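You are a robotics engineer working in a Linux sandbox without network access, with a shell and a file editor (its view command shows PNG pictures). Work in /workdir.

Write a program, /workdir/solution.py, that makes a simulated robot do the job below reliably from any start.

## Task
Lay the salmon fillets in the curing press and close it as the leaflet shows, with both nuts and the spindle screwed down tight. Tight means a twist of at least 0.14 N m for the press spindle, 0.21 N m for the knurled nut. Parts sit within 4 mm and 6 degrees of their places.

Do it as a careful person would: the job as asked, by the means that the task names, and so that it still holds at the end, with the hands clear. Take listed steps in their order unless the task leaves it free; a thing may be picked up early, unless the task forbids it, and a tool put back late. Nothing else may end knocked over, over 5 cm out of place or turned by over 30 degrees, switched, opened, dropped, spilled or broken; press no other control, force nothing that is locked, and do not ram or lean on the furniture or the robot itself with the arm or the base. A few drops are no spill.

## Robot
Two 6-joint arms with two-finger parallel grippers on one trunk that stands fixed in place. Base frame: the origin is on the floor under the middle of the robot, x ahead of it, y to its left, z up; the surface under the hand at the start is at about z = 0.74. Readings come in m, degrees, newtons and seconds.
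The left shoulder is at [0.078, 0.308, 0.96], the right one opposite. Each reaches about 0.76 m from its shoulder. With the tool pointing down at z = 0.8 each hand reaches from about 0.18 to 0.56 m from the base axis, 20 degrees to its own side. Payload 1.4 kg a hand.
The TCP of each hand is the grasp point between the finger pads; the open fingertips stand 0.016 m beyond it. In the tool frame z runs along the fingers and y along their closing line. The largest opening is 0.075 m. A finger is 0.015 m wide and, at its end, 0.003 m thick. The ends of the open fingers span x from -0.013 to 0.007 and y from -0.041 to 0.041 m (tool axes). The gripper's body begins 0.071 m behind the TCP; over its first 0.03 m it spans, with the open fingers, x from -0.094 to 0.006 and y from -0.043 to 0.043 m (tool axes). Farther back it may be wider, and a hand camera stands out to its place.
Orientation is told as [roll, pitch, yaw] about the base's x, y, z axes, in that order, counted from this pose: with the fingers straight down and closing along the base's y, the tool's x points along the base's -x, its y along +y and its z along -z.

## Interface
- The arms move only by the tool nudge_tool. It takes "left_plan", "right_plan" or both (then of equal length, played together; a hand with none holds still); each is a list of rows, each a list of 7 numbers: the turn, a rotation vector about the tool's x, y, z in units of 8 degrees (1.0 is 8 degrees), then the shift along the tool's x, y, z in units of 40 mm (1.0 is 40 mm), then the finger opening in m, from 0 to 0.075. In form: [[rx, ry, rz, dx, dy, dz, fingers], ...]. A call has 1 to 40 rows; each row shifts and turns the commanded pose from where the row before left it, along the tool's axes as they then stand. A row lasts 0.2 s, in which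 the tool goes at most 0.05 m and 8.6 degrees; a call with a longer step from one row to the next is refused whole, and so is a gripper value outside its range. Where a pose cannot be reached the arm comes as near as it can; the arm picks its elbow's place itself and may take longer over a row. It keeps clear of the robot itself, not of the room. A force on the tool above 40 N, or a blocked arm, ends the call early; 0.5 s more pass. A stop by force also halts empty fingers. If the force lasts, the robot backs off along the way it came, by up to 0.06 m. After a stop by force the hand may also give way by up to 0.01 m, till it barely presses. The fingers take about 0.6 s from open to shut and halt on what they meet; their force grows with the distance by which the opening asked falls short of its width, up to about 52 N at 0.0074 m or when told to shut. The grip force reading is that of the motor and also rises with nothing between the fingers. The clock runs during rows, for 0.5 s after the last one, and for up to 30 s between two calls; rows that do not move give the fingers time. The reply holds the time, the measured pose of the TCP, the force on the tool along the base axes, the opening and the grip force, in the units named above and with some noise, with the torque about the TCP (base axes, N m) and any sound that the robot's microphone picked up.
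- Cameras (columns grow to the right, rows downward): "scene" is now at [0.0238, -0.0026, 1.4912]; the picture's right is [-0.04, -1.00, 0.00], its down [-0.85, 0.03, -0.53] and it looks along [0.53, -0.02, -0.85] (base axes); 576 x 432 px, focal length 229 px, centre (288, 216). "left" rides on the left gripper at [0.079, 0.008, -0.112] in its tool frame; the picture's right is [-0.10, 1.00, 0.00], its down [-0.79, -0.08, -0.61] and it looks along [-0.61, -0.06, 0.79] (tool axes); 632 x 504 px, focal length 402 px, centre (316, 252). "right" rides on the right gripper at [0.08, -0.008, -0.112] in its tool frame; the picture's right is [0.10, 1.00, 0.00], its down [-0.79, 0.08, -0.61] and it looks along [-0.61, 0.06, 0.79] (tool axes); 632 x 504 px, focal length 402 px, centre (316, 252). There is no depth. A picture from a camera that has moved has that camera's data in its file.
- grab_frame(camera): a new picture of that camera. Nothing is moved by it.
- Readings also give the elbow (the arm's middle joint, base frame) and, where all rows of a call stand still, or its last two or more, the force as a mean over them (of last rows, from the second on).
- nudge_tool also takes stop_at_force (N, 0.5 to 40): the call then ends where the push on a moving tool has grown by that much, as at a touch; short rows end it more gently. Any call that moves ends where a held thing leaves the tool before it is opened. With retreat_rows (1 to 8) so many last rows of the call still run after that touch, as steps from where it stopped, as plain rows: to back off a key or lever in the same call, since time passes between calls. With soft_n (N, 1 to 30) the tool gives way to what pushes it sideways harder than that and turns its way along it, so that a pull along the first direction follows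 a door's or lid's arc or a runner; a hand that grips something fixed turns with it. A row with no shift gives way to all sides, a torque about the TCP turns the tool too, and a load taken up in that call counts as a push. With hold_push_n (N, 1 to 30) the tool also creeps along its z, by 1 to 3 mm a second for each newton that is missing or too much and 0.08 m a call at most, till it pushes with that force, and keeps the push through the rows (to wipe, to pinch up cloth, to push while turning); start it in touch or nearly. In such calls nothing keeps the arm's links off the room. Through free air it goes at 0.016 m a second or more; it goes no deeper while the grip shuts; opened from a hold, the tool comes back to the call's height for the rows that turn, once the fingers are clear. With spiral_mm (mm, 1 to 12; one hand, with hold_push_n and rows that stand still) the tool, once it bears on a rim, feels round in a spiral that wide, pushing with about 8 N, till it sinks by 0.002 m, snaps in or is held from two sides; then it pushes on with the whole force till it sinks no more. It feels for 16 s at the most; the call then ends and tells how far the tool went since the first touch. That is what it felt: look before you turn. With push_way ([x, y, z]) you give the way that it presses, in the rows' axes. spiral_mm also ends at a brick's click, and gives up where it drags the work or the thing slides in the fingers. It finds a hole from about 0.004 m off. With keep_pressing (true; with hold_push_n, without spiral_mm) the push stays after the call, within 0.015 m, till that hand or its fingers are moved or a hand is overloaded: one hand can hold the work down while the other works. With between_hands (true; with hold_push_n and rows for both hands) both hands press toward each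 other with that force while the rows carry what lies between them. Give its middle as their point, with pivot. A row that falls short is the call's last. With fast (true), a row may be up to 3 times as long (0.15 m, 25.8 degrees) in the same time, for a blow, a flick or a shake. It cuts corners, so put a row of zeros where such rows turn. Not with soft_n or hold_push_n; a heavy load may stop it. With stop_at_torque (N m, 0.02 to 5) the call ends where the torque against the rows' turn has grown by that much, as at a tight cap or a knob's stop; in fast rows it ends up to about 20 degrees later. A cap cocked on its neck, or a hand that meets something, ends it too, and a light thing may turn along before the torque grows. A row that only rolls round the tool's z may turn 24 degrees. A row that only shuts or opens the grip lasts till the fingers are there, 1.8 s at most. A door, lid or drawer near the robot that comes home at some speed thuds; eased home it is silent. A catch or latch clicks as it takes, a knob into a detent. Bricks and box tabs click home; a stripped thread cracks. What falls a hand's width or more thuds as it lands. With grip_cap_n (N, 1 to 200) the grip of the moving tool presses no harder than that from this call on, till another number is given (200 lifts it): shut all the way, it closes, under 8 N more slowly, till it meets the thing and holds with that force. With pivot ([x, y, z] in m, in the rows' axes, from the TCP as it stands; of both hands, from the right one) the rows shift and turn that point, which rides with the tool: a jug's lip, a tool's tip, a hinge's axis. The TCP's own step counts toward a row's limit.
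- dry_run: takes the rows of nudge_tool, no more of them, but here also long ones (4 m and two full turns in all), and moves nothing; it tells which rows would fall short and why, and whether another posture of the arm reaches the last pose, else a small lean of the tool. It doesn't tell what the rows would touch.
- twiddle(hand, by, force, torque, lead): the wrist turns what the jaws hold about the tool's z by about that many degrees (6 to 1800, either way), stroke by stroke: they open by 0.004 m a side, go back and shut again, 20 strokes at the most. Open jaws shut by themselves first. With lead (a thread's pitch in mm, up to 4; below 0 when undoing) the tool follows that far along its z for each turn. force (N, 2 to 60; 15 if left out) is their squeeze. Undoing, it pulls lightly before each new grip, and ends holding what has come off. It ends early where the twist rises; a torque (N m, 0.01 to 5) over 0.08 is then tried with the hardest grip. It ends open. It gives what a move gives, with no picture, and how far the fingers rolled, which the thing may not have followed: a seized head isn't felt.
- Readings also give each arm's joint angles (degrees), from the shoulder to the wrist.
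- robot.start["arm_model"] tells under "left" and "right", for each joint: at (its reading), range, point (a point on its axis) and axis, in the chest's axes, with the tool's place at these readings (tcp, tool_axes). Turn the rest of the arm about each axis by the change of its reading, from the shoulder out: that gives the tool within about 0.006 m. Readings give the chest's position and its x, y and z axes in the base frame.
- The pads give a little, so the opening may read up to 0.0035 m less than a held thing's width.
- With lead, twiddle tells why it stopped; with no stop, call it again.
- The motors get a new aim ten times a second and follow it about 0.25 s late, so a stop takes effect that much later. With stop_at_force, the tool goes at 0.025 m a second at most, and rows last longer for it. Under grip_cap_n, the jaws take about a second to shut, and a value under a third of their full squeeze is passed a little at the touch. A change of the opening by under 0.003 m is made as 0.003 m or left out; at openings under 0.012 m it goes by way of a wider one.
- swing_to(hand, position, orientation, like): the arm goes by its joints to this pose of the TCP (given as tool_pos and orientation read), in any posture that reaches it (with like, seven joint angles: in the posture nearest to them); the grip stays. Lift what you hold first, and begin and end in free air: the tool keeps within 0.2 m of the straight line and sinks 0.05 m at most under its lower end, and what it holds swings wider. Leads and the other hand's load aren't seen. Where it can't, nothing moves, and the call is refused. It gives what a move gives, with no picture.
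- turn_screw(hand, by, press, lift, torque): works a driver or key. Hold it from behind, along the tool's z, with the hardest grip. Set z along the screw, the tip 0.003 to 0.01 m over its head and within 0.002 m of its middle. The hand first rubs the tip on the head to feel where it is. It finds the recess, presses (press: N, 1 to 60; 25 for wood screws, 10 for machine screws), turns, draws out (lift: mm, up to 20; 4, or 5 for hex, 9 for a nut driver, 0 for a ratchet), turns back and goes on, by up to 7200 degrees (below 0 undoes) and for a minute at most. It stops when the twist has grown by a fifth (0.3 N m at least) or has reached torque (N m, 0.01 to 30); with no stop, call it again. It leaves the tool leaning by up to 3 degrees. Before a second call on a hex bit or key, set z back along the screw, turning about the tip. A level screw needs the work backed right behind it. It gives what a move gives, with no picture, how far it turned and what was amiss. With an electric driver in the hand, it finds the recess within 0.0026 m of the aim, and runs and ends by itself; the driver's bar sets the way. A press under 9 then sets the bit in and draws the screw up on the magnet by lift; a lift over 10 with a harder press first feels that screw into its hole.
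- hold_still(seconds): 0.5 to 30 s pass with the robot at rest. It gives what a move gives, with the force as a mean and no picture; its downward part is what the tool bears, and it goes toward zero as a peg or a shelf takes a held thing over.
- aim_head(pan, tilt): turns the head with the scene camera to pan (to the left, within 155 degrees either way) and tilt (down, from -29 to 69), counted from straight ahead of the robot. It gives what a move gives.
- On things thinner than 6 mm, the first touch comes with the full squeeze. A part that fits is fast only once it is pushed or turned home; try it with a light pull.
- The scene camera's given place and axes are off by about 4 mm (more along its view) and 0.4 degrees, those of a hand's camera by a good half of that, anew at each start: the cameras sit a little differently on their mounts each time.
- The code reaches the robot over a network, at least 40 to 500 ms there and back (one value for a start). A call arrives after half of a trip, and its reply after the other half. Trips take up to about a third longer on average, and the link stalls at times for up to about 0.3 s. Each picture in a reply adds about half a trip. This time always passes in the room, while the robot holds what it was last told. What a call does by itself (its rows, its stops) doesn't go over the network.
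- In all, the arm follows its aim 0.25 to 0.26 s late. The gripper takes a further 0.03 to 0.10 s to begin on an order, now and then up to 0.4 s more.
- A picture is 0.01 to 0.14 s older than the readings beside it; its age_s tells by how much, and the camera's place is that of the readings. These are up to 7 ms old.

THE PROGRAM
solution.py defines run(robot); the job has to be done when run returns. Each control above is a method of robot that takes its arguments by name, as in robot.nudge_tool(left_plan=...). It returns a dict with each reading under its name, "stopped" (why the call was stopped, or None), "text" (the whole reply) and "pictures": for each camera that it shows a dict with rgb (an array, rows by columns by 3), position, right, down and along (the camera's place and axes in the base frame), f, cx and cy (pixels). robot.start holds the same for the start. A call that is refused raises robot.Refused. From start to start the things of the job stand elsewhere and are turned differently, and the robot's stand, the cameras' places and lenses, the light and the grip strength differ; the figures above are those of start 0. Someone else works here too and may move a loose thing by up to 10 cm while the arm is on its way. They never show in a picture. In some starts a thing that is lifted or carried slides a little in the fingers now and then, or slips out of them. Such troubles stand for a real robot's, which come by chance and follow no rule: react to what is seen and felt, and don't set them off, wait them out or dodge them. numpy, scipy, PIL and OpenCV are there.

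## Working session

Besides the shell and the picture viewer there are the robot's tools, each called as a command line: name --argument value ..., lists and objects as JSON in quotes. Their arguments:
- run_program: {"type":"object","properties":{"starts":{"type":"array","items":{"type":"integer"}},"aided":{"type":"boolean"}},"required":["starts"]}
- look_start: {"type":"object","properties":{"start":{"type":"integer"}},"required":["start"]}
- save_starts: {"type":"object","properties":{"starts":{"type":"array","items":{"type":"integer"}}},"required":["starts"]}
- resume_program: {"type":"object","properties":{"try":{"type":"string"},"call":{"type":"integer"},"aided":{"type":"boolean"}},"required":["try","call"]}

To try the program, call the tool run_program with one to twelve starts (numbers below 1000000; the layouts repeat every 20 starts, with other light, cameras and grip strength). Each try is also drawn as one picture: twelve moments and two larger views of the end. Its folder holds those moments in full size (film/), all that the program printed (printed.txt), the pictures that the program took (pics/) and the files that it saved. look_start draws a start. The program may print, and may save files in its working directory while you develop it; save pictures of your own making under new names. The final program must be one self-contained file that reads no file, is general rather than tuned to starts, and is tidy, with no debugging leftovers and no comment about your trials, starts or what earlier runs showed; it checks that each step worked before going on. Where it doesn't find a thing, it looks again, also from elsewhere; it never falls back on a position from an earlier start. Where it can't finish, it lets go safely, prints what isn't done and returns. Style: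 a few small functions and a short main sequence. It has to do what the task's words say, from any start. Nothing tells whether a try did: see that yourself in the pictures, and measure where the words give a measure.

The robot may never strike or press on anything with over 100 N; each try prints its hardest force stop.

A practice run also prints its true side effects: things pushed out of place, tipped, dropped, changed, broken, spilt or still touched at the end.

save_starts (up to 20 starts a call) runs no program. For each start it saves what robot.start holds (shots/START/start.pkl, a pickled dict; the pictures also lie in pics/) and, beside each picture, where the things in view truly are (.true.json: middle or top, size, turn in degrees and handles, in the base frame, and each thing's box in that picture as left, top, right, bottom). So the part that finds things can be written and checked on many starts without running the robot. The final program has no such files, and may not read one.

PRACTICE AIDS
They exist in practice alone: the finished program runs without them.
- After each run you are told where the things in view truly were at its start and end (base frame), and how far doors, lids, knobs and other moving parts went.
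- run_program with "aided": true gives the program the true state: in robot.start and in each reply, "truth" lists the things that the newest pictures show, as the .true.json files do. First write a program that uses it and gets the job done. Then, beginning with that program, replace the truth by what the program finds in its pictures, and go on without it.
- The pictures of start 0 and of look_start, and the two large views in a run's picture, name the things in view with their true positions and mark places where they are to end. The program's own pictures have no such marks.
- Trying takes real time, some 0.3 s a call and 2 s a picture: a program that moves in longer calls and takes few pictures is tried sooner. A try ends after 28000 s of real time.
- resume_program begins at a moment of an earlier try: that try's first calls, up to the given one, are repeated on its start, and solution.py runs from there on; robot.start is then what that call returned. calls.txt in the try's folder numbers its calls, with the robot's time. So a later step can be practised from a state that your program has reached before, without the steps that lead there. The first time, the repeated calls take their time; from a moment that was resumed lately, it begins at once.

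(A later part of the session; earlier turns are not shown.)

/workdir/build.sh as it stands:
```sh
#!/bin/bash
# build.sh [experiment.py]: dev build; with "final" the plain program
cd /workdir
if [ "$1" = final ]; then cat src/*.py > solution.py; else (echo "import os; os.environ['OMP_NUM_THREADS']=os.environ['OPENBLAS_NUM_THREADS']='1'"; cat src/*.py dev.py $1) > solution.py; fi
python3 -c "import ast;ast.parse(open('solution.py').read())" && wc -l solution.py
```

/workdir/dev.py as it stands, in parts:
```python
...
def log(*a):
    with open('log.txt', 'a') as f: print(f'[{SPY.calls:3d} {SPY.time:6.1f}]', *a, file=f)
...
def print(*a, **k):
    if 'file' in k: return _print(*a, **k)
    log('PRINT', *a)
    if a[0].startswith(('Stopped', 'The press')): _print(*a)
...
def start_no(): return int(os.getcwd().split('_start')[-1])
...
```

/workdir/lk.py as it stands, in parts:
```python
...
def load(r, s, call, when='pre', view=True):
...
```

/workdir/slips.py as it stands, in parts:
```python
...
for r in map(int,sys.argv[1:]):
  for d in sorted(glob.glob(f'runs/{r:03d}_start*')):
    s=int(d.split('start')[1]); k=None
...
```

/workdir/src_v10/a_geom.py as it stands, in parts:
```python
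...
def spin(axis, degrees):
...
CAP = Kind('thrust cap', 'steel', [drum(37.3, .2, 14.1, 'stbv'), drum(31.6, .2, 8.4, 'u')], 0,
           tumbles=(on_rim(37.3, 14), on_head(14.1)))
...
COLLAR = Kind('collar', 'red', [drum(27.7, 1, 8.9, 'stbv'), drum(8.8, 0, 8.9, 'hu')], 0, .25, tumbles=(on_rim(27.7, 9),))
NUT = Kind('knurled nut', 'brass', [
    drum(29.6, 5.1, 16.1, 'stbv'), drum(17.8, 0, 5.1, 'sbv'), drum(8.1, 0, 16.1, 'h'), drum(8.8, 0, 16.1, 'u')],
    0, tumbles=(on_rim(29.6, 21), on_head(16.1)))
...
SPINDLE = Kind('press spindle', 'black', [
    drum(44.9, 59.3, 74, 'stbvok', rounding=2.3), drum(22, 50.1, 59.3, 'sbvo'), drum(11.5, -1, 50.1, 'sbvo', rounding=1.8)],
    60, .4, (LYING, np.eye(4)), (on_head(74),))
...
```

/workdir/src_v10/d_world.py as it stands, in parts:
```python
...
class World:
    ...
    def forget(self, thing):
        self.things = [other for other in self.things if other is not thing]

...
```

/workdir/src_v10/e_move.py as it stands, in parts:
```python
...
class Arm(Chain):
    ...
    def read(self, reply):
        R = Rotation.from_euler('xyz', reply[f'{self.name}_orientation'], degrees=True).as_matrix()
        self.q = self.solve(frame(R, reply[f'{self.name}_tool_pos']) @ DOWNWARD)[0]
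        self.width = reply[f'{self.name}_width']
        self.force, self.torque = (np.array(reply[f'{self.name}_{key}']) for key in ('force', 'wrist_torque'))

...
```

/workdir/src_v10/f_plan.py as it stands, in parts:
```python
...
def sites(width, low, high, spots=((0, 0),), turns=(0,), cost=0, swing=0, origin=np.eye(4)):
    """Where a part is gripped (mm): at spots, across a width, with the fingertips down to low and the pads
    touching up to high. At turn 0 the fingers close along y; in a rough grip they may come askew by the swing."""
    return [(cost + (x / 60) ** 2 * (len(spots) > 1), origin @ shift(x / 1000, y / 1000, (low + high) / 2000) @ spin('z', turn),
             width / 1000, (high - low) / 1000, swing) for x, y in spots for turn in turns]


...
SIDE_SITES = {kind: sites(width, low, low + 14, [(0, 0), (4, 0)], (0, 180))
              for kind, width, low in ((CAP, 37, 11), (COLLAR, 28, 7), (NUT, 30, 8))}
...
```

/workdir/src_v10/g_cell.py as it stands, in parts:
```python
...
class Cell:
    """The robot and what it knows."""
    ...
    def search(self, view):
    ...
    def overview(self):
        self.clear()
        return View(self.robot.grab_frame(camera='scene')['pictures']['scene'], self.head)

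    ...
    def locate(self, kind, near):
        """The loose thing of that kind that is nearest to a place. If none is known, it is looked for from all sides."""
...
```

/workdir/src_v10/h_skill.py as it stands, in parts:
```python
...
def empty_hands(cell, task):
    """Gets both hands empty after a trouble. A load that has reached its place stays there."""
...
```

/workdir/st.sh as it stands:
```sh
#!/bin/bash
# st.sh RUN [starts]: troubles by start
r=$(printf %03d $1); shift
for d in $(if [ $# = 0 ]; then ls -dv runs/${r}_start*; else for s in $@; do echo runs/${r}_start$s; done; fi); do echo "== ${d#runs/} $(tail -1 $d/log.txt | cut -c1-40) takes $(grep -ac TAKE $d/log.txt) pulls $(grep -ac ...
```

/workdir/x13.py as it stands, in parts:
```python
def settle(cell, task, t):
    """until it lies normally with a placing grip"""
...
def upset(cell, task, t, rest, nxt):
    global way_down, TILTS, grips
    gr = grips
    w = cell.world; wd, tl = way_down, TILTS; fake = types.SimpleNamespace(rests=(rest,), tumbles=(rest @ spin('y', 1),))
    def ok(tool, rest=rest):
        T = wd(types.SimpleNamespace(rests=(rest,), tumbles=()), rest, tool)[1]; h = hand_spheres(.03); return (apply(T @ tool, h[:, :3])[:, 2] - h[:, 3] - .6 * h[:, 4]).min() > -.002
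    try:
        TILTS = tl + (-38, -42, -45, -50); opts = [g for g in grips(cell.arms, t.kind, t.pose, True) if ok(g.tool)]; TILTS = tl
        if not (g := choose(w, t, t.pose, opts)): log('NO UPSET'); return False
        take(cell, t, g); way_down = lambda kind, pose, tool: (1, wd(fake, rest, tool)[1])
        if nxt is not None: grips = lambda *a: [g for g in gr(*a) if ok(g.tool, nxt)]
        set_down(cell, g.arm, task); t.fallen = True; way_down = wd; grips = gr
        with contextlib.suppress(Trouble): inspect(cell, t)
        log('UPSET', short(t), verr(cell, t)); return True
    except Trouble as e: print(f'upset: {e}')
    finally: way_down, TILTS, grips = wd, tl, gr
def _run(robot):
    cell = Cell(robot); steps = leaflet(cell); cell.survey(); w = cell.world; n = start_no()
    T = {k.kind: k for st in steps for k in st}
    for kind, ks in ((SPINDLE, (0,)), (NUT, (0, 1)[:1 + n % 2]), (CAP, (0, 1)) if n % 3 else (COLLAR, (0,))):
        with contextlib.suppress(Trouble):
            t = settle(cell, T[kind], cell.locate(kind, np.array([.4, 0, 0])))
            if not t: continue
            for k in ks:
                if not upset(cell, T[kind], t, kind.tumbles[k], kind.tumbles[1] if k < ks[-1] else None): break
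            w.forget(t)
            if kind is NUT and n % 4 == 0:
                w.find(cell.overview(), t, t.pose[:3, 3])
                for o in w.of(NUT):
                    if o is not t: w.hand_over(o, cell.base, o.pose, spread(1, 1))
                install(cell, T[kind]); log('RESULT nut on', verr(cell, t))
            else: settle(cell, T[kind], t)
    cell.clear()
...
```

```bash
cd /workdir && python3 - <<'E'
s=open('x13.py').read()
s=s.replace("fake = types.SimpleNamespace(rests=(rest,), tumbles=(rest @ spin('y', 1),))","fake = types.SimpleNamespace(rests=(rest,), tumbles=(rest @ spin('y', 1),), box=t.kind.box, skin=t.kind.skin)")
s=s.replace("wd(types.SimpleNamespace(rests=(rest,), tumbles=()), rest, tool)[1]","wd(types.SimpleNamespace(rests=(rest,), tumbles=(), box=t.kind.box, skin=t.kind.skin), rest, tool)[1]")
s=s.replace("way_down = lambda kind, pose, tool: (1, wd(fake, rest, tool)[1])","way_down = lambda kind, pose, tool, *a: (1, *wd(fake, rest, tool)[1:])")
open('x13.py','w').write(s)
i=s.index('def _run(robot)')
t=s[:i]+'''_sv = Cell.survey
def survey(cell):
    _sv(cell); n = start_no(); w = cell.world
    if n >= 100: return
    T = {k.kind: k for st in cell.layers for k in st}
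    for kind, ks in ((SPINDLE, (0,)), (NUT, (0, 1)), (CAP, (0, 1)) if n % 3 else (COLLAR, (0,))):
        with contextlib.suppress(Trouble):
            t = settle(cell, T[kind], cell.locate(kind, np.array([.4, 0, 0])))
            if not t: continue
            old = dict(SIDE_SITES); SIDE_SITES[CAP] = old[CAP] + sites(37, 11, 25, [(-4, 0)], (0, 180), 1); SIDE_SITES[NUT] = old[NUT] + sites(30, 8, 22, [(-5, 0)], (0, 180), 1)
            for k in ks:
                if not upset(cell, T[kind], t, kind.tumbles[k], kind.tumbles[1] if k < ks[-1] else None): break
            SIDE_SITES.update(old); empty_hands(cell, T[kind]); w.forget(t)
    log('RESULT upsets done')
Cell.survey = survey
'''
open('x14.py','w').write(t)
E
./build.sh x14.py; cat mock.py | head -40; timeout 500 python3 mock.py 17 | tail -3; grep -a -E "UPSET|RESULT|Error" /tmp/mock_start17/log.txt | cut -c1-150
```

```text
2298 solution.py
"""smoke test: solution.py (dev build) on an ideal robot with blind looks"""
import sys, os, pickle, copyreg, numpy as np
os.makedirs('/tmp/mock_start%s' % sys.argv[1], exist_ok=True)
src = open('/workdir/solution.py').read(); exec(compile(src, 'solution.py', 'exec'))
def kind_named(n): return KINDS[n]
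import glob
REC = pickle.load(open(sorted(glob.glob('/workdir/runs/030_start%s/rec/*.pkl' % sys.argv[1]))[10], 'rb'))['post']; S0 = pickle.load(open('/workdir/shots/0/start.pkl', 'rb'))['pictures']
os.chdir('/tmp/mock_start%s' % sys.argv[1]); open('log.txt', 'w')
class Fake:
    Refused = KeyError
    def __init__(s):
        s.T = {n: hand_pose((.22, .48 * k, 1.03), 48 * k, 10) for n, k in (('left', 1), ('right', -1))}; s.w = dict(left=OPEN, right=OPEN); s.t = 0; s.start = s.reply()
    def reply(s):
        r = dict(time=s.t, stopped=None, text='', pictures={n: dict(S0[n], position=(s.T[n] @ MOUNTS[n])[:3, 3], right=(s.T[n] @ MOUNTS[n])[:3, 0], down=(s.T[n] @ MOUNTS[n])[:3, 1], along=(s.T[n] @ MOUNTS[n])[:3, 2]) for n in s.T})
        r['pictures']['scene'] = S0['scene']
        for n, T in s.T.items():
            r.update({n + '_tool_pos': T[:3, 3], n + '_orientation': Rotation.from_matrix((T @ DOWNWARD)[:3, :3]).as_euler('xyz', degrees=True), n + '_width': s.w[n], n + '_force': [0, 0, 0], n + '_wrist_torque': [0, 0, .3 * (s.t % 100 < 20)]})
        return r
    def nudge_tool(s, **k):
        for n in s.T:
            for row in k.get(n + '_plan', []):
                assert norm(row[:3]) * 8 < 8.6 and norm(row[3:6]) * .04 < .05 and 0 <= row[6] <= .075, row
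                s.T[n] = s.T[n] @ twist(np.r_[np.array(row[3:6]) * .04, np.radians(np.array(row[:3]) * 8)]); s.t += .2
                s.w[n] = row[6] or GW[0]
        s.t += .6; return s.reply()
    def grab_frame(s, camera): return s.reply()
    def hold_still(s, seconds): return s.reply()
def survey(cell):
    for t, (p, _, known) in zip(cell.stock, REC['things']):
        if known: cell.world.lay(t, p, 1, 1); cell.world.things.append(t)
    cell.world.rim = REC['rim']
Cell.survey = survey; Arm.PLAY = Arm.PLAY * 0
World.review = lambda s, view: {t: .9 for t in s.things}
def find(s, view, thing, near=None, least=0): s.things += [thing] * (thing not in s.things); return True
World.find = find
GW = [.03]; _t2, _w2 = take, widest_sweep
def take(cell, thing, grip): GW[0] = grip.width; return _t2(cell, thing, grip)
def widest_sweep(*a): r = _w2(*a); GW[0] = r[0].width; return r
cv2.imwrite = lambda *a: 0
run(Fake())
Stopped, as the knurled nut is not tight. Not done: knurled nut, knurled nut, press spindle
```

```bash
cd /workdir && sed -i 's/^Cell.survey = survey; /_survey = survey; /' mock.py && timeout 550 python3 mock.py 17 | tail -3; grep -a -E "UPSET|RESULT|Error|ROUGH|SPOT|PRINT" /tmp/mock_start17/log.txt | cut -c1-130 | head -40
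```

```text
Stopped, as the knurled nut is not tight. Not done: knurled nut, knurled nut, press spindle
[  3    5.2] TAKE spindl [ 779.5 -358.8  746.1] right ROUGH cost 4.5 w15 lean 75 tilt 58 swing 0 open 37 at [-16.2  -6.7  66.6]
[ 14   16.6] SPOT [ 519.6 -374.8  745.8] -54 lean 74 2s
[ 24   30.6] RESULT ok spindl 1 
[ 24   30.6] TAKE spindl [ 519.6 -374.8  745.8] right ROUGH cost 4.5 w12 lean 74 tilt 38 swing -0 open 24 at [ 0.5  0.5 12.3]
[ 33   42.6] SPOT [ 417.6 -490.1  814. ] 92 lean 180 1s
[ 43   63.0] UPSET spindl 
[ 46   70.8] RESULT ok nut 0 
[ 46   70.8] TAKE nut [369.7  48.5 740. ] right ROUGH cost 1.1 w30 lean 0 tilt 45 swing -0 open 43 at [ 0.  0. 10.]
[ 57   87.2] SPOT [ 420.8 -480.1  754.8] -108 lean 90 1s
[ 67  106.2] UPSET nut 
[ 67  106.2] TAKE nut [ 420.8 -480.1  754.8] right ROUGH cost 12.8 w30 lean 90 tilt 50 swing -0 open 52 at [-0.1 -0.1  5.5]
[ 76  115.2] SPOT [ 588.8 -431.8  756.1] -34 lean 180 7s
[ 86  133.8] UPSET nut 
[101  157.6] RESULT ok cap 1 
[101  157.6] TAKE cap [ 653.  -256.6  740. ] right ROUGH cost 1.6 w37 lean 0 tilt 45 swing 0 open 50 at [0. 0. 8.]
[110  166.8] SPOT [ 419.8 -483.5  758.7] -108 lean 90 1s
[120  183.4] UPSET cap 
[120  183.4] TAKE cap [ 419.8 -483.5  758.7] right ROUGH cost 12.1 w37 lean 90 tilt 50 swing 0 open 59 at [0.7 0.  3. ]
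[129  192.4] SPOT [ 554.9 -423.4  754.1] -94 lean 180 6s
[137  207.6] UPSET cap 
[137  207.6] RESULT upsets done
[478  637.0] TAKE cap [ 554.9 -423.4  754.1] right ROUGH cost 9.6 w37 lean 180 tilt 45 swing 0 open 50 at [-0.   0.   6.1]
[487  645.8] SPOT [ 360.1 -148.2  758.7] 128 lean 90 2s
[690  910.6] TAKE nut [ 588.8 -431.8  756.1] right ROUGH cost 9.7 w30 lean 180 tilt 45 swing -0 open 43 at [-0.   0.   9.8]
[699  919.2] SPOT [ 352.5 -132.7  754.8] -72 lean 90 3s
[935 1472.0] PRINT knurled nut: the knurled nut does not get tight
[1127 1954.0] PRINT knurled nut: the knurled nut does not get tight
[1319 2436.0] PRINT knurled nut: the knurled nut does not get tight
[1511 2918.0] PRINT knurled nut: the knurled nut does not get tight
[1511 2918.0] PRINT Stopped, as the knurled nut is not tight. Not done: knurled nut, knurled nut, press spindle
```

```bash
cd /workdir && python3 - <<'E'
s=open('x14.py').read()
s=s.replace("; w.forget(t)\n    log('RESULT upsets done')","; gone.append(t)\n    for t in gone: w.forget(t)\n    cell.search(cell.overview()); log('RESULT upsets done', [t in w.things for t in gone])").replace("    T = {k.kind: k for st in cell.layers","    gone = []; T = {k.kind: k for st in cell.layers")
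open('x14.py','w').write(s)
E
./build.sh x14.py; tail -22 x14.py; df -h /workdir | tail -1
```

```text
2299 solution.py
        if nxt is not None: grips = lambda *a: [g for g in gr(*a) if ok(g.tool, nxt)]
        set_down(cell, g.arm, task); t.fallen = True; way_down = wd; grips = gr
        with contextlib.suppress(Trouble): inspect(cell, t)
        log('UPSET', short(t), verr(cell, t)); return True
    except Trouble as e: print(f'upset: {e}')
    finally: way_down, TILTS, grips = wd, tl, gr
_sv = Cell.survey
def survey(cell):
    _sv(cell); n = start_no(); w = cell.world
    if n >= 100: return
    gone = []; T = {k.kind: k for st in cell.layers for k in st}
    for kind, ks in ((SPINDLE, (0,)), (NUT, (0, 1)), (CAP, (0, 1)) if n % 3 else (COLLAR, (0,))):
        with contextlib.suppress(Trouble):
            t = settle(cell, T[kind], cell.locate(kind, np.array([.4, 0, 0])))
            if not t: continue
            old = dict(SIDE_SITES); SIDE_SITES[CAP] = old[CAP] + sites(37, 11, 25, [(-4, 0)], (0, 180), 1); SIDE_SITES[NUT] = old[NUT] + sites(30, 8, 22, [(-5, 0)], (0, 180), 1)
            for k in ks:
                if not upset(cell, T[kind], t, kind.tumbles[k], kind.tumbles[1] if k < ks[-1] else None): break
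            SIDE_SITES.update(old); empty_hands(cell, T[kind]); gone.append(t)
    for t in gone: w.forget(t)
    cell.search(cell.overview()); log('RESULT upsets done', [t in w.things for t in gone])
Cell.survey = survey
/dev/vda        252G   11G   72G  13% /
```

run_program --starts '[0,1,2,9,103,106,111,113,118,104,108,115]' --aided true

```text
start 0: the program ran to its end; ended at 2339 s after 1163 calls; force stops 0; side effects: none; picture: runs/033_start0/film.png
truly, at the start (base frame, m): press base middle [0.483, 0.052, 0.822], turned -92.0 degrees; curing dish middle [0.41, 0.313, 0.758], turned -88.0 degrees; drain rack middle [0.551, 0.307, 0.769], turned -94.0 degrees; salmon fillet middle [0.419, -0.144, 0.761], turned -96.0 degrees; lemon slice middle [0.6, -0.437, 0.745], turned -83.0 degrees; cucumber slice middle [0.79, -0.255, 0.745], turned 90.0 degrees; salmon fillet middle [0.426, -0.273, 0.761], turned -150.0 degrees; lemon slice middle [0.347, -0.438, 0.745], turned 117.0 degrees; cucumber slice middle [0.475, -0.418, 0.745], turned 26.0 degrees; juniper sachet middle [0.367, 0.023, 0.749], turned -174.0 degrees; press plate middle [0.589, -0.182, 0.753], turned -172.0 degrees; press beam middle [0.637, 0.065, 0.75], turned -92.0 degrees; collar middle [0.554, 0.467, 0.744], turned 6.0 degrees; collar middle [0.649, 0.298, 0.744], turned -110.0 degrees; press spindle middle [0.728, -0.151, 0.756], turned -171.0 degrees; knurled nut middle [0.362, 0.144, 0.748], turned 136.0 degrees
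truly, at the end (base frame, m): press base middle [0.483, 0.052, 0.822], turned -92.0 degrees; curing dish middle [0.481, 0.051, 0.782], turned -92.0 degrees; drain rack middle [0.484, 0.053, 0.797], turned 88.0 degrees; salmon fillet middle [0.48, 0.008, 0.789], turned -93.0 degrees; salmon fillet middle [0.484, 0.098, 0.789], turned -92.0 degrees; press plate middle [0.486, 0.054, 0.825], turned -92.0 degrees; thrust cap middle [0.486, 0.054, 0.838], turned -33.0 degrees; press beam middle [0.483, 0.052, 0.878], turned -92.0 degrees; collar middle [0.487, 0.17, 0.892], turned -18.0 degrees; press spindle middle [0.483, 0.052, 0.885], turned -105.0 degrees; knurled nut middle [0.479, -0.066, 0.905], turned 137.0 degrees; knurled nut middle [0.487, 0.17, 0.905], turned 172.0 degrees; fish board middle [0.414, -0.239, 0.744], turned -93.0 degrees; lemon peel tube middle [0.487, 0.72, 0.807], turned -90.0 degrees
The press is packed and screwed down.

start 1: the program ran to its end; ended at 2875 s after 1365 calls; force stops 0; side effects: none; picture: runs/033_start1/film.png
truly, at the start (base frame, m): press base middle [0.457, 0.04, 0.822], turned -90.0 degrees; curing dish middle [0.37, 0.315, 0.758], turned -103.0 degrees; drain rack middle [0.517, 0.315, 0.769], turned -90.0 degrees; salmon fillet middle [0.435, -0.344, 0.758], turned -130.0 degrees; lemon slice middle [0.287, -0.184, 0.751], turned -94.0 degrees; cucumber slice middle [0.322, -0.309, 0.753], turned 80.0 degrees; salmon fillet middle [0.354, -0.237, 0.761], turned -89.0 degrees; lemon slice middle [0.321, -0.438, 0.745], turned -143.0 degrees; cucumber slice middle [0.478, -0.222, 0.745], turned -152.0 degrees; juniper sachet middle [0.322, 0.068, 0.749], turned -6.0 degrees;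 press plate middle [0.594, -0.22, 0.753], turned -84.0 degrees; thrust cap middle [0.477, -0.444, 0.748], turned 100.0 degrees; press beam middle [0.689, -0.001, 0.75], turned -6.0 degrees; collar middle [0.504, 0.44, 0.744], turned 137.0 degrees; collar middle [0.562, 0.469, 0.744], turned -54.0 degrees; press spindle middle [0.75, -0.199, 0.756], turned -115.0 degrees
truly, at the end (base frame, m): press base middle [0.456, 0.04, 0.822], turned -90.0 degrees; curing dish middle [0.454, 0.039, 0.782], turned 90.0 degrees; drain rack middle [0.453, 0.041, 0.797], turned 90.0 degrees; salmon fillet middle [0.457, 0.085, 0.789], turned -90.0 degrees; salmon fillet middle [0.455, -0.005, 0.789], turned -90.0 degrees; press plate middle [0.456, 0.038, 0.825], turned -90.0 degrees; thrust cap middle [0.455, 0.038, 0.838], turned 133.0 degrees; press beam middle [0.456, 0.04, 0.878], turned 90.0 degrees; collar middle [0.457, 0.158, 0.892], turned -82.0 degrees; press spindle middle [0.456, 0.04, 0.885], turned 46.0 degrees; knurled nut middle [0.456, -0.078, 0.905], turned -101.0 degrees; knurled nut middle [0.456, 0.158, 0.905], turned 51.0 degrees; fish board middle [0.353, -0.257, 0.744], turned -92.0 degrees; lemon peel tube middle [0.437, 0.72, 0.807], turned -90.0 degrees; cardamom tube middle [0.437, 0.775, 0.807], turned -90.0 degrees; pink pepper tube middle [0.497, 0.72, 0.807], turned -90.0 degrees
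The press is packed and screwed down.

start 2: the program ran to its end; ended at 3192 s after 1482 calls; force stops 0; side effects: cure lemon1 broken; picture: runs/033_start2/film.png
truly, at the start (base frame, m): press base middle [0.477, -0.056, 0.822], turned -95.0 degrees; curing dish middle [0.377, 0.241, 0.758], turned -88.0 degrees; drain rack middle [0.517, 0.215, 0.769], turned -90.0 degrees; salmon fillet middle [0.309, -0.3, 0.761], turned 130.0 degrees; lemon slice middle [0.495, -0.501, 0.745], turned 32.0 degrees; cucumber slice middle [0.384, -0.406, 0.753], turned -96.0 degrees; salmon fillet middle [0.364, -0.559, 0.753], turned -87.0 degrees; lemon slice middle [0.404, -0.302, 0.753], turned 106.0 degrees; cucumber slice middle [0.497, -0.428, 0.745], turned 123.0 degrees; juniper sachet middle [0.328, -0.039, 0.749], turned -161.0 degrees; press plate middle [0.548, -0.282, 0.753], turned -6.0 degrees; thrust cap middle [0.58, -0.529, 0.748], turned -49.0 degrees; press beam middle [0.605, -0.067, 0.75], turned -90.0 degrees; collar middle [0.481, 0.379, 0.744], turned -40.0 degrees; collar middle [0.605, 0.184, 0.744], turned 44.0 degrees; press spindle middle [0.592, -0.401, 0.777], turned 175.0 degrees
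truly, at the end (base frame, m): press base middle [0.468, -0.052, 0.822], turned -90.0 degrees; curing dish middle [0.47, -0.053, 0.782], turned -91.0 degrees; drain rack middle [0.469, -0.051, 0.797], turned -91.0 degrees; salmon fillet middle [0.469, -0.095, 0.789], turned 90.0 degrees; salmon fillet middle [0.47, -0.004, 0.789], turned -90.0 degrees; press plate middle [0.467, -0.053, 0.825], turned 90.0 degrees; thrust cap middle [0.467, -0.054, 0.838], turned 35.0 degrees; press beam middle [0.469, -0.052, 0.878], turned -91.0 degrees; collar middle [0.469, 0.065, 0.892], turned -61.0 degrees; collar middle [0.467, -0.17, 0.892], turned -6.0 degrees; press spindle middle [0.469, -0.052, 0.885], turned -151.0 degrees; knurled nut middle [0.468, -0.17, 0.905], turned 81.0 degrees; knurled nut middle [0.469, 0.066, 0.905], turned -129.0 degrees; fish board middle [0.359, -0.358, 0.744], turned -96.0 degrees; lemon peel tube middle [0.437, 0.619, 0.807], turned -91.0 degrees; cardamom tube middle [0.437, 0.675, 0.807], turned -90.0 degrees
The press is packed and screwed down.

start 9: the program ran to its end; ended at 2392 s after 1174 calls; force stops 0; side effects: none; picture: runs/033_start9/film.png
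truly, at the start (base frame, m): press base middle [0.459, 0.056, 0.822], turned -92.0 degrees; curing dish middle [0.364, 0.337, 0.758], turned 88.0 degrees; drain rack middle [0.507, 0.328, 0.769], turned -90.0 degrees; salmon fillet middle [0.389, -0.193, 0.761], turned -47.0 degrees; lemon slice middle [0.338, -0.279, 0.753], turned -90.0 degrees; cucumber slice middle [0.443, -0.341, 0.753], turned -167.0 degrees; salmon fillet middle [0.34, -0.412, 0.758], turned -60.0 degrees; lemon slice middle [0.573, -0.435, 0.745], turned 2.0 degrees; cucumber slice middle [0.499, -0.419, 0.745], turned -110.0 degrees; juniper sachet middle [0.319, 0.01, 0.749], turned -2.0 degrees; press plate middle [0.522, -0.215, 0.753], turned -90.0 degrees; thrust cap middle [0.65, -0.431, 0.748], turned 81.0 degrees; press beam middle [0.755, -0.086, 0.75], turned -98.0 degrees; collar middle [0.503, 0.467, 0.744], turned -145.0 degrees; collar middle [0.61, 0.282, 0.744], turned -90.0 degrees; press spindle middle [0.686, -0.28, 0.756], turned 49.0 degrees
truly, at the end (base frame, m): press base middle [0.458, 0.056, 0.822], turned -92.0 degrees; curing dish middle [0.457, 0.055, 0.782], turned -91.0 degrees; drain rack middle [0.455, 0.056, 0.797], turned 89.0 degrees; salmon fillet middle [0.457, 0.009, 0.789], turned 89.0 degrees; salmon fillet middle [0.458, 0.1, 0.789], turned -91.0 degrees; press plate middle [0.459, 0.056, 0.825], turned -92.0 degrees; thrust cap middle [0.459, 0.056, 0.838], turned 137.0 degrees; press beam middle [0.458, 0.057, 0.878], turned -92.0 degrees; collar middle [0.461, 0.174, 0.892], turned -141.0 degrees; press spindle middle [0.458, 0.057, 0.885], turned 60.0 degrees; knurled nut middle [0.454, -0.061, 0.905], turned 66.0 degrees; knurled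 nut middle [0.461, 0.174, 0.905], turned 133.0 degrees; fish board middle [0.385, -0.256, 0.744], turned -89.0 degrees; lemon peel tube middle [0.437, 0.72, 0.807], turned -90.0 degrees; cardamom tube middle [0.437, 0.775, 0.807], turned -90.0 degrees; pink pepper tube middle [0.497, 0.72, 0.807], turned -90.0 degrees
The press is packed and screwed down.

start 103: the program ran to its end; ended at 2271 s after 1279 calls; force stops 0; side effects: none; picture: runs/033_start103/film.png
truly, at the start (base frame, m): press base middle [0.517, 0.053, 0.822], turned -79.0 degrees; curing dish middle [0.435, 0.352, 0.758], turned -92.0 degrees; drain rack middle [0.568, 0.343, 0.769], turned -90.0 degrees; salmon fillet middle [0.743, -0.125, 0.753], turned 132.0 degrees; lemon slice middle [0.458, -0.331, 0.753], turned 6.0 degrees; cucumber slice middle [0.469, -0.446, 0.745], turned -91.0 degrees; salmon fillet middle [0.403, -0.2, 0.761], turned 73.0 degrees; lemon slice middle [0.384, -0.429, 0.745], turned 82.0 degrees; cucumber slice middle [0.553, -0.355, 0.745], turned -49.0 degrees; juniper sachet middle [0.353, 0.006, 0.749], turned -57.0 degrees; press plate middle [0.579, -0.201, 0.753], turned -87.0 degrees; thrust cap middle [0.766, -0.368, 0.748], turned 156.0 degrees; press beam middle [0.652, 0.04, 0.75], turned -90.0 degrees; collar middle [0.666, 0.223, 0.744], turned -115.0 degrees; press spindle middle [0.615, -0.434, 0.756], turned 0.0 degrees; knurled nut middle [0.346, 0.072, 0.748], turned -55.0 degrees
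truly, at the end (base frame, m): press base middle [0.51, 0.032, 0.822], turned -84.0 degrees; curing dish middle [0.51, 0.032, 0.782], turned 95.0 degrees; drain rack middle [0.511, 0.034, 0.797], turned -85.0 degrees; salmon fillet middle [0.505, 0.079, 0.789], turned 96.0 degrees; salmon fillet middle [0.515, -0.009, 0.789], turned 95.0 degrees; press plate middle [0.514, 0.034, 0.825], turned -85.0 degrees; thrust cap middle [0.515, 0.033, 0.838], turned 174.0 degrees; press beam middle [0.51, 0.032, 0.878], turned -85.0 degrees; collar middle [0.499, 0.15, 0.892], turned -145.0 degrees; press spindle middle [0.51, 0.032, 0.885], turned 124.0 degrees; knurled nut middle [0.498, 0.15, 0.905], turned -27.0 degrees; knurled nut middle [0.522, -0.085, 0.905], turned 91.0 degrees; fish board middle [0.434, -0.261, 0.744], turned -93.0 degrees; lemon peel tube middle [0.487, 0.72, 0.807], turned -90.0 degrees
The press is packed and screwed down.

start 106: the program ran to its end; ended at 2742 s after 1414 calls; force stops 0; side effects: none; picture: runs/033_start106/film.png
truly, at the start (base frame, m): press base middle [0.54, 0.051, 0.822], turned -90.0 degrees; curing dish middle [0.431, 0.32, 0.758], turned -93.0 degrees; drain rack middle [0.573, 0.317, 0.769], turned -92.0 degrees; salmon fillet middle [0.373, -0.125, 0.761], turned -177.0 degrees; lemon slice middle [0.349, -0.386, 0.75], turned 126.0 degrees; cucumber slice middle [0.465, -0.425, 0.745], turned -26.0 degrees; salmon fillet middle [0.405, -0.223, 0.761], turned -84.0 degrees; lemon slice middle [0.413, -0.356, 0.753], turned -174.0 degrees; juniper sachet middle [0.4, -0.003, 0.749], turned 148.0 degrees; press plate middle [0.58, -0.207, 0.753], turned -94.0 degrees; thrust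 cap middle [0.556, -0.436, 0.748], turned 8.0 degrees; press beam middle [0.652, 0.04, 0.75], turned -90.0 degrees; collar middle [0.662, 0.37, 0.744], turned -90.0 degrees; collar middle [0.447, 0.485, 0.744], turned 62.0 degrees; press spindle middle [0.794, -0.201, 0.756], turned 133.0 degrees; knurled nut middle [0.415, 0.124, 0.748], turned 24.0 degrees
truly, at the end (base frame, m): press base middle [0.539, 0.051, 0.822], turned -90.0 degrees; curing dish middle [0.539, 0.05, 0.782], turned 90.0 degrees; drain rack middle [0.541, 0.049, 0.797], turned -90.0 degrees; salmon fillet middle [0.539, 0.007, 0.789], turned -92.0 degrees; salmon fillet middle [0.538, 0.096, 0.789], turned -90.0 degrees; press plate middle [0.538, 0.048, 0.825], turned -91.0 degrees; thrust cap middle [0.538, 0.047, 0.838], turned 98.0 degrees; press beam middle [0.539, 0.05, 0.878], turned -90.0 degrees; collar middle [0.539, 0.168, 0.892], turned 14.0 degrees; press spindle middle [0.539, 0.05, 0.885], turned 121.0 degrees; knurled nut middle [0.539, 0.169, 0.905], turned 68.0 degrees; knurled nut middle [0.539, -0.067, 0.905], turned -162.0 degrees; fish board middle [0.406, -0.244, 0.744], turned -87.0 degrees; lemon peel tube middle [0.487, 0.72, 0.807], turned -90.0 degrees
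The press is packed and screwed down.

start 111: the program ran to its end; ended at 2675 s after 1237 calls; force stops 0; side effects: none; picture: runs/033_start111/film.png
truly, at the start (base frame, m): press base middle [0.464, -0.065, 0.822], turned -88.0 degrees; curing dish middle [0.372, 0.235, 0.758], turned -83.0 degrees; drain rack middle [0.512, 0.184, 0.769], turned -89.0 degrees; salmon fillet middle [0.719, -0.344, 0.753], turned 94.0 degrees; lemon slice middle [0.423, -0.306, 0.753], turned 154.0 degrees; cucumber slice middle [0.652, -0.251, 0.745], turned -23.0 degrees; salmon fillet middle [0.329, -0.318, 0.761], turned -108.0 degrees; lemon slice middle [0.387, -0.536, 0.745], turned 115.0 degrees; cucumber slice middle [0.303, -0.466, 0.751], turned 6.0 degrees; juniper sachet middle [0.319, 0.008, 0.749], turned -42.0 degrees; press plate middle [0.522, -0.315, 0.753], turned -90.0 degrees; thrust cap middle [0.675, -0.492, 0.748], turned -102.0 degrees; press beam middle [0.593, -0.056, 0.75], turned -94.0 degrees; collar middle [0.614, 0.245, 0.744], turned -83.0 degrees; collar middle [0.55, 0.313, 0.744], turned -156.0 degrees; press spindle middle [0.518, -0.523, 0.756], turned 110.0 degrees
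truly, at the end (base frame, m): press base middle [0.457, -0.06, 0.822], turned -84.0 degrees; curing dish middle [0.456, -0.061, 0.782], turned -85.0 degrees; drain rack middle [0.457, -0.063, 0.797], turned -85.0 degrees; salmon fillet middle [0.461, -0.108, 0.789], turned 95.0 degrees; salmon fillet middle [0.451, -0.017, 0.789], turned 96.0 degrees; press plate middle [0.454, -0.062, 0.825], turned -85.0 degrees; thrust cap middle [0.454, -0.062, 0.838], turned -46.0 degrees; press beam middle [0.456, -0.059, 0.878], turned -84.0 degrees; collar middle [0.469, -0.177, 0.892], turned -103.0 degrees; collar middle [0.445, 0.057, 0.892], turned -144.0 degrees; press spindle middle [0.456, -0.059, 0.885], turned 110.0 degrees; knurled nut middle [0.445, 0.058, 0.905], turned -28.0 degrees; knurled nut middle [0.468, -0.177, 0.905], turned 113.0 degrees; fish board middle [0.372, -0.36, 0.744], turned -90.0 degrees; lemon peel tube middle [0.437, 0.62, 0.807], turned -90.0 degrees; cardamom tube middle [0.437, 0.675, 0.807], turned -90.0 degrees
The press is packed and screwed down.

start 113: the program ran to its end; ended at 2310 s after 1187 calls; force stops 0; side effects: none; picture: runs/033_start113/film.png
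truly, at the start (base frame, m): press base middle [0.475, 0.05, 0.822], turned -86.0 degrees; curing dish middle [0.345, 0.331, 0.758], turned -91.0 degrees; drain rack middle [0.493, 0.335, 0.769], turned -101.0 degrees; salmon fillet middle [0.703, -0.149, 0.753], turned 121.0 degrees; lemon slice middle [0.425, -0.161, 0.753], turned 123.0 degrees; cucumber slice middle [0.41, -0.288, 0.753], turned -89.0 degrees; salmon fillet middle [0.327, -0.178, 0.761], turned -35.0 degrees; lemon slice middle [0.385, -0.432, 0.745], turned 10.0 degrees; cucumber slice middle [0.537, -0.425, 0.745], turned -38.0 degrees; juniper sachet middle [0.335, -0.008, 0.749], turned 144.0 degrees; press plate middle [0.527, -0.22, 0.753], turned -89.0 degrees; thrust cap middle [0.509, -0.336, 0.748], turned -91.0 degrees; press beam middle [0.602, 0.04, 0.75], turned -90.0 degrees; collar middle [0.51, 0.518, 0.744], turned -109.0 degrees; collar middle [0.609, 0.282, 0.744], turned -92.0 degrees; press spindle middle [0.742, -0.299, 0.756], turned 131.0 degrees
truly, at the end (base frame, m): press base middle [0.475, 0.05, 0.822], turned -86.0 degrees; curing dish middle [0.474, 0.05, 0.782], turned 94.0 degrees; drain rack middle [0.474, 0.052, 0.797], turned 94.0 degrees; salmon fillet middle [0.471, 0.097, 0.789], turned 95.0 degrees; salmon fillet middle [0.479, 0.006, 0.789], turned -86.0 degrees; press plate middle [0.475, 0.049, 0.825], turned -87.0 degrees; thrust cap middle [0.475, 0.049, 0.838], turned 6.0 degrees; press beam middle [0.475, 0.05, 0.878], turned -86.0 degrees; collar middle [0.466, 0.167, 0.892], turned -129.0 degrees; press spindle middle [0.475, 0.05, 0.885], turned 93.0 degrees; knurled nut middle [0.483, -0.068, 0.905], turned 142.0 degrees; knurled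 nut middle [0.466, 0.167, 0.905], turned -117.0 degrees; fish board middle [0.381, -0.244, 0.744], turned -89.0 degrees; lemon peel tube middle [0.437, 0.72, 0.807], turned -90.0 degrees; cardamom tube middle [0.437, 0.775, 0.807], turned -90.0 degrees; pink pepper tube middle [0.497, 0.72, 0.807], turned -90.0 degrees
The press is packed and screwed down.

start 118: the program ran to its end; ended at 2292 s after 1145 calls; force stops 0; side effects: none; picture: runs/033_start118/film.png
truly, at the start (base frame, m): press base middle [0.457, -0.06, 0.822], turned -90.0 degrees; curing dish middle [0.384, 0.187, 0.758], turned 91.0 degrees; drain rack middle [0.517, 0.215, 0.769], turned -90.0 degrees; salmon fillet middle [0.386, -0.252, 0.761], turned -92.0 degrees; lemon slice middle [0.311, -0.557, 0.745], turned 99.0 degrees; cucumber slice middle [0.535, -0.54, 0.745], turned -65.0 degrees; salmon fillet middle [0.387, -0.327, 0.761], turned -86.0 degrees; lemon slice middle [0.357, -0.421, 0.753], turned 98.0 degrees; cucumber slice middle [0.447, -0.541, 0.745], turned -161.0 degrees; juniper sachet middle [0.339, -0.106, 0.749], turned 15.0 degrees; press plate middle [0.522, -0.315, 0.753], turned -90.0 degrees; thrust cap middle [0.697, -0.256, 0.748], turned -13.0 degrees; press beam middle [0.569, -0.023, 0.75], turned -89.0 degrees; collar middle [0.287, 0.229, 0.744], turned 101.0 degrees; collar middle [0.593, 0.354, 0.744], turned -70.0 degrees; press spindle middle [0.766, -0.122, 0.756], turned 4.0 degrees
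truly, at the end (base frame, m): press base middle [0.457, -0.061, 0.822], turned -90.0 degrees; curing dish middle [0.457, -0.061, 0.782], turned 90.0 degrees; drain rack middle [0.458, -0.06, 0.797], turned -91.0 degrees; salmon fillet middle [0.457, -0.106, 0.789], turned -90.0 degrees; salmon fillet middle [0.456, -0.015, 0.789], turned -90.0 degrees; press plate middle [0.458, -0.062, 0.825], turned -90.0 degrees; thrust cap middle [0.458, -0.062, 0.838], turned 20.0 degrees; press beam middle [0.457, -0.061, 0.878], turned -90.0 degrees; collar middle [0.457, -0.179, 0.892], turned 12.0 degrees; collar middle [0.457, 0.057, 0.892], turned -83.0 degrees; press spindle middle [0.457, -0.061, 0.885], turned 61.0 degrees; knurled nut middle [0.457, 0.057, 0.905], turned 163.0 degrees; knurled nut middle [0.457, -0.179, 0.905], turned -74.0 degrees; lemon peel tube middle [0.437, 0.62, 0.807], turned -90.0 degrees; fish board middle [0.387, -0.347, 0.744], turned -89.0 degrees; cardamom tube middle [0.437, 0.675, 0.807], turned -90.0 degrees
The press is packed and screwed down.

start 104: the program ran to its end; ended at 2742 s after 1402 calls; force stops 0; side effects: none; picture: runs/033_start104/film.png
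truly, at the start (base frame, m): press base middle [0.488, 0.037, 0.822], turned -91.0 degrees; curing dish middle [0.37, 0.308, 0.758], turned -92.0 degrees; drain rack middle [0.5, 0.312, 0.769], turned -90.0 degrees; salmon fillet middle [0.354, -0.168, 0.761], turned -83.0 degrees; lemon slice middle [0.424, -0.321, 0.753], turned 94.0 degrees; cucumber slice middle [0.31, -0.453, 0.745], turned 149.0 degrees; salmon fillet middle [0.367, -0.242, 0.761], turned -77.0 degrees; lemon slice middle [0.31, -0.372, 0.749], turned -46.0 degrees; cucumber slice middle [0.518, -0.433, 0.745], turned 21.0 degrees; juniper sachet middle [0.315, 0.044, 0.749], turned 113.0 degrees; press plate middle [0.522, -0.215, 0.753], turned -90.0 degrees; thrust cap middle [0.709, -0.184, 0.748], turned 73.0 degrees; press beam middle [0.602, 0.04, 0.75], turned -90.0 degrees; collar middle [0.596, 0.408, 0.744], turned 97.0 degrees; collar middle [0.611, 0.234, 0.744], turned -105.0 degrees; press spindle middle [0.719, -0.285, 0.756], turned 68.0 degrees
truly, at the end (base frame, m): press base middle [0.488, 0.037, 0.822], turned -91.0 degrees; curing dish middle [0.487, 0.036, 0.782], turned 89.0 degrees; drain rack middle [0.486, 0.034, 0.797], turned 89.0 degrees; press plate middle [0.474, 0.037, 0.825], turned -89.0 degrees; thrust cap middle [0.475, 0.037, 0.838], turned 108.0 degrees; press beam middle [0.487, 0.038, 0.878], turned -91.0 degrees; collar middle [0.488, 0.155, 0.892], turned 116.0 degrees; press spindle middle [0.487, 0.038, 0.885], turned -26.0 degrees; knurled nut middle [0.489, 0.155, 0.905], turned 37.0 degrees; knurled nut middle [0.486, -0.081, 0.905], turned 43.0 degrees; fish board middle [0.37, -0.261, 0.744], turned -81.0 degrees; lemon peel tube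 middle [0.437, 0.72, 0.807], turned -90.0 degrees; pink pepper tube middle [0.497, 0.72, 0.807], turned -90.0 degrees
The press is packed and screwed down.

start 108: the program ran to its end; ended at 2365 s after 1195 calls; force stops 0; side effects: none; picture: runs/033_start108/film.png
truly, at the start (base frame, m): press base middle [0.513, 0.095, 0.822], turned -87.0 degrees; curing dish middle [0.416, 0.36, 0.758], turned -93.0 degrees; drain rack middle [0.565, 0.36, 0.769], turned -94.0 degrees; salmon fillet middle [0.44, -0.097, 0.761], turned 101.0 degrees; lemon slice middle [0.549, -0.3, 0.745], turned 12.0 degrees; cucumber slice middle [0.387, -0.395, 0.745], turned 90.0 degrees; salmon fillet middle [0.365, -0.228, 0.761], turned -32.0 degrees; lemon slice middle [0.472, -0.345, 0.751], turned 124.0 degrees; cucumber slice middle [0.745, -0.196, 0.745], turned 124.0 degrees; juniper sachet middle [0.368, 0.117, 0.749], turned -168.0 degrees; press plate middle [0.568, -0.152, 0.753], turned -91.0 degrees; thrust cap middle [0.747, -0.278, 0.748], turned 124.0 degrees; press beam middle [0.653, 0.106, 0.75], turned -92.0 degrees; collar middle [0.447, 0.508, 0.744], turned 60.0 degrees; collar middle [0.662, 0.36, 0.744], turned -90.0 degrees; press spindle middle [0.675, -0.106, 0.756], turned 89.0 degrees
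truly, at the end (base frame, m): press base middle [0.514, 0.095, 0.822], turned -88.0 degrees; curing dish middle [0.513, 0.097, 0.782], turned 93.0 degrees; drain rack middle [0.513, 0.099, 0.797], turned 92.0 degrees; salmon fillet middle [0.515, 0.052, 0.789], turned -88.0 degrees; salmon fillet middle [0.512, 0.142, 0.789], turned 93.0 degrees; press plate middle [0.514, 0.095, 0.825], turned -87.0 degrees; thrust cap middle [0.514, 0.095, 0.838], turned 172.0 degrees; press beam middle [0.514, 0.095, 0.878], turned -88.0 degrees; collar middle [0.509, 0.214, 0.892], turned -1.0 degrees; press spindle middle [0.514, 0.095, 0.885], turned 122.0 degrees; knurled nut middle [0.509, 0.213, 0.905], turned -49.0 degrees; knurled nut middle [0.519, -0.022, 0.905], turned -27.0 degrees; fish board middle [0.422, -0.21, 0.744], turned -90.0 degrees
The press is packed and screwed down.

start 115: the program ran to its end; ended at 2194 s after 1118 calls; force stops 0; side effects: none; picture: runs/033_start115/film.png
truly, at the start (base frame, m): press base middle [0.469, -0.001, 0.822], turned -91.0 degrees; curing dish middle [0.379, 0.283, 0.758], turned -88.0 degrees; drain rack middle [0.571, 0.398, 0.769], turned 91.0 degrees; salmon fillet middle [0.384, -0.41, 0.761], turned 83.0 degrees; lemon slice middle [0.435, -0.486, 0.745], turned -73.0 degrees; cucumber slice middle [0.509, -0.432, 0.745], turned 112.0 degrees; salmon fillet middle [0.364, -0.281, 0.761], turned -90.0 degrees; lemon slice middle [0.365, -0.488, 0.745], turned 152.0 degrees; cucumber slice middle [0.48, -0.326, 0.745], turned -49.0 degrees; juniper sachet middle [0.321, 0.091, 0.749], turned 153.0 degrees; press plate middle [0.633, -0.244, 0.753], turned -4.0 degrees; thrust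 cap middle [0.72, -0.381, 0.748], turned -135.0 degrees; press beam middle [0.593, -0.011, 0.75], turned -92.0 degrees; collar middle [0.534, 0.209, 0.744], turned 180.0 degrees; collar middle [0.516, 0.276, 0.744], turned -69.0 degrees; press spindle middle [0.482, -0.211, 0.756], turned 117.0 degrees
truly, at the end (base frame, m): press base middle [0.469, 0.0, 0.822], turned -91.0 degrees; curing dish middle [0.469, -0.002, 0.782], turned -91.0 degrees; drain rack middle [0.47, 0.001, 0.797], turned 89.0 degrees; salmon fillet middle [0.469, 0.046, 0.789], turned 89.0 degrees; salmon fillet middle [0.47, -0.043, 0.789], turned -92.0 degrees; press plate middle [0.471, -0.001, 0.825], turned 89.0 degrees; thrust cap middle [0.471, -0.001, 0.838], turned -83.0 degrees; press beam middle [0.47, 0.001, 0.878], turned -91.0 degrees; collar middle [0.47, 0.118, 0.892], turned -71.0 degrees; press spindle middle [0.47, 0.001, 0.885], turned 121.0 degrees; knurled nut middle [0.467, -0.118, 0.905], turned 83.0 degrees; knurled nut middle [0.471, 0.118, 0.905], turned -58.0 degrees; fish board middle [0.363, -0.301, 0.744], turned -93.0 degrees; lemon peel tube middle [0.437, 0.67, 0.807], turned -90.0 degrees; cardamom tube middle [0.437, 0.725, 0.807], turned -90.0 degrees; pink pepper tube middle [0.497, 0.67, 0.807], turned -90.0 degrees
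The press is packed and screwed down.
```

```bash
cd /workdir && cat > audit.py <<'E'
"""audit.py RUN [start name]: true offsets (mm) of the parts from their seats at their last sighting; or one part's history"""
import sys,glob,pickle,numpy as np
SE={'curing dish':[(0,0)],'drain rack':[(0,0)],'juniper sachet':[(0,0)],'salmon fillet':[(46,0),(-46,0)],'cucumber slice':[(46,-23),(-46,23)],'lemon slice':[(46,23),(-46,-23)],'press plate':[(0,0)],'thrust cap':[(0,0)],'press beam':[(0,0)]}
def hist(d):
    b=None
    for f in sorted(glob.glob(d+'/rec/*.pkl')):
        T=pickle.load(open(f,'rb'))['truth'] or []
        for t in T:
            if t['name']=='press base': b=t
        if not b: continue
        a=np.radians(b['yaw']); R=np.array([[np.cos(a),np.sin(a)],[-np.sin(a),np.cos(a)]])
        for t in T:
            p=R@(np.subtract(t['centre'],b['centre'])[:2])*1000
            for i,s in enumerate(SE.get(t['name'],[])):
                if np.hypot(*(p-s))<25 and t['centre'][2]<(.88 if 'beam' in t['name'] else .84): yield int(f[-8:-4]),t['name'],i,p-s,(t['yaw']-b['yaw']+45)%90-45,t['tilt'],t['centre'][2],b
r=int(sys.argv[1])
if len(sys.argv)>2:
    last={}
    for c,n,i,p,y,tl,z,b in hist(f'runs/{r:03d}_start{sys.argv[2]}'):
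        if any(k in n for k in sys.argv[3:]):
            s=f'{p.round().astype(int)} y{y:.0f} t{tl} z{z*1000-740:.0f}'
            if last.get((n,i))!=s: last[n,i]=s; print(c,n.replace(' slice','').split()[-1][:4]+str(i),s,end='; ')
    print()
else:
    for d in sorted(glob.glob(f'runs/{r:03d}_start*'),key=lambda d:int(d.split('start')[1])):
        L={(n,i):(p,y,tl) for c,n,i,p,y,tl,z,b in hist(d)}
        print(d.split('start')[1],' '.join(f"{n.replace(' slice','').split()[-1][:3]} {np.hypot(*L[n,i][0]):.1f}"+(f'/y{L[n,i][1]:.0f}' if abs(L[n,i][1])>3 and 'slice' not in n and 'cap' not in n else '')+(f'/t{L[n,i][2]}' if L[n,i][2]>2 else '') for n in SE for i in (0,1) if (n,i) in L))
E
python3 audit.py 33; ./st.sh 33 | cut -c1-700
```

```text
0 dis 2.2 rac 1.4 sac 2.2 fil 2.4 fil 0.6 cuc 1.6 cuc 0.6 lem 1.4 lem 2.4 pla 3.6 cap 3.6 bea 0.0
1 dis 2.2 rac 3.2 sac 2.0 fil 1.4 fil 1.4 cuc 3.2 cuc 1.4 lem 0.0 lem 2.2 pla 2.0 cap 2.2 bea 0.0
2 dis 2.2 rac 1.4 sac 1.0 fil 3.2 fil 2.8 cuc 2.5 cuc 1.5 lem 0.6 lem 1.8 pla 1.4 cap 2.2 bea 1.0
9 dis 1.4 rac 3.0 sac 1.4 fil 1.2 fil 2.5 cuc 0.6 cuc 0.9 lem 1.9 lem 1.4 pla 1.0 cap 1.0 bea 1.0
103 dis 0.0 rac 2.2 sac 7.8 fil 4.8 fil 1.3 cuc 1.6 cuc 0.9 lem 0.9 lem 0.5 pla 4.5 cap 5.1 bea 0.0
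104 dis 1.4 rac 3.6 sac 6.7 fil 5.2 fil 5.9 cuc 6.8 cuc 9.2 lem 5.5 lem 7.2 pla 14.0 cap 13.0 bea 1.4
106 dis 1.0 rac 2.8 sac 1.0 fil 2.0 fil 1.4 cuc 1.0 cuc 2.2 lem 1.4 lem 2.2 pla 3.2 cap 4.1 bea 1.0
108 dis 2.2 rac 4.1 sac 3.0 fil 3.0 fil 1.1 cuc 1.3 cuc 1.4 lem 1.2 lem 1.4 pla 0.0 cap 0.0 bea 0.0
111 dis 1.4 rac 3.0 sac 6.7 fil 2.4 fil 3.0 cuc 2.1 cuc 2.4 lem 2.4 lem 1.9 pla 3.6 cap 3.6 bea 1.4
113 dis 1.0 rac 2.2 sac 1.4 fil 2.0 fil 1.4 cuc 1.8 cuc 0.9 lem 0.3 lem 2.3 pla 1.0 cap 1.0 bea 0.0
115 dis 2.0 rac 1.4 sac 2.0 fil 3.5 fil 0.8 cuc 0.5 cuc 2.2 lem 1.0 lem 0.9 pla 2.2 cap 2.2 bea 1.4
118 dis 0.0 rac 1.4 sac 1.0 fil 1.0 fil 1.0 cuc 1.4 cuc 2.0 lem 1.4 lem 1.4 pla 1.4 cap 1.4 bea 0.0
== 033_start0 [1163 2339.4] END cpu 348 takes 23 pulls 2
 54: press spindle has moved; 1001: press spindle is not where it was;
== 033_start1 [1365 2874.8] END cpu 429 takes 29 pulls 1
 34: press spindle is not where it was; 42: right arm cannot reach that far; 70: press spindle has moved; 400: salmon fillet is not in the hand as it should be; 696: thrust cap has moved;
== 033_start2 [1482 3191.6] END cpu 395 takes 28 pulls 1
 34: press spindle has moved; 411: salmon fillet is not in the hand as it should be; 522: right arm has no clear way; 537: lemon slice is not where it was; 691: thrust cap has moved; 862: collar has shifted in the hand;
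== 033_start9 [1174 2391.5] END cpu 321 takes 24 pulls 1
 605: press beam has moved; 1023: press spindle has moved;
== 033_start103 [1279 2271.4] END cpu 316 takes 19 pulls 3
 1097: press spindle has moved;
== 033_start104 [1402 2742.3] END cpu 403 takes 24 pulls 4
 539: press beam has moved x10; 785: collar does not go on; 799: collar has moved;
== 033_start106 [1414 2742.2] END cpu 368 takes 23 pulls 2
 255: right arm was stopped: stopped in row 5 (right hand): the held thing left the tool; the com; 273: right arm was stopped: stopped in row 6 (right hand): the held thing left the tool; the com; 1170: press spindle has moved x2;
== 033_start108 [1195 2364.8] END cpu 322 takes 22 pulls 4
 37: curing dish is not where it was; 238: salmon fillet is not where it was; 489: thrust cap is not where it was;
== 033_start111 [1237 2675.1] END cpu 317 takes 22 pulls 0
 161: right arm was stopped: stopped in row 5 (right hand): the held thing left the tool; the com; 297: right arm was stopped: stopped in row 4 (right hand): the held thing left the tool; the com; 1078: press spindle is not where it was;
== 033_start113 [1187 2310.4] END cpu 303 takes 23 pulls 1
 684: left arm was stopped: stopped in row 6 (left hand): the held thing left the tool; the comma; 727: right arm was stopped: stopped in row 8 (right hand): the held thing left the tool; the com; 732: knurled nut has moved; 748: left arm was stopped: stopped in row 5 (left hand): the held thing left the tool; the comma; 1018: press spindle has moved x2;
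== 033_start115 [1118 2194.2] END cpu 272 takes 18 pulls 0
== 033_start118 [1145 2291.6] END cpu 297 takes 19 pulls 0
 530: press beam has moved;
```

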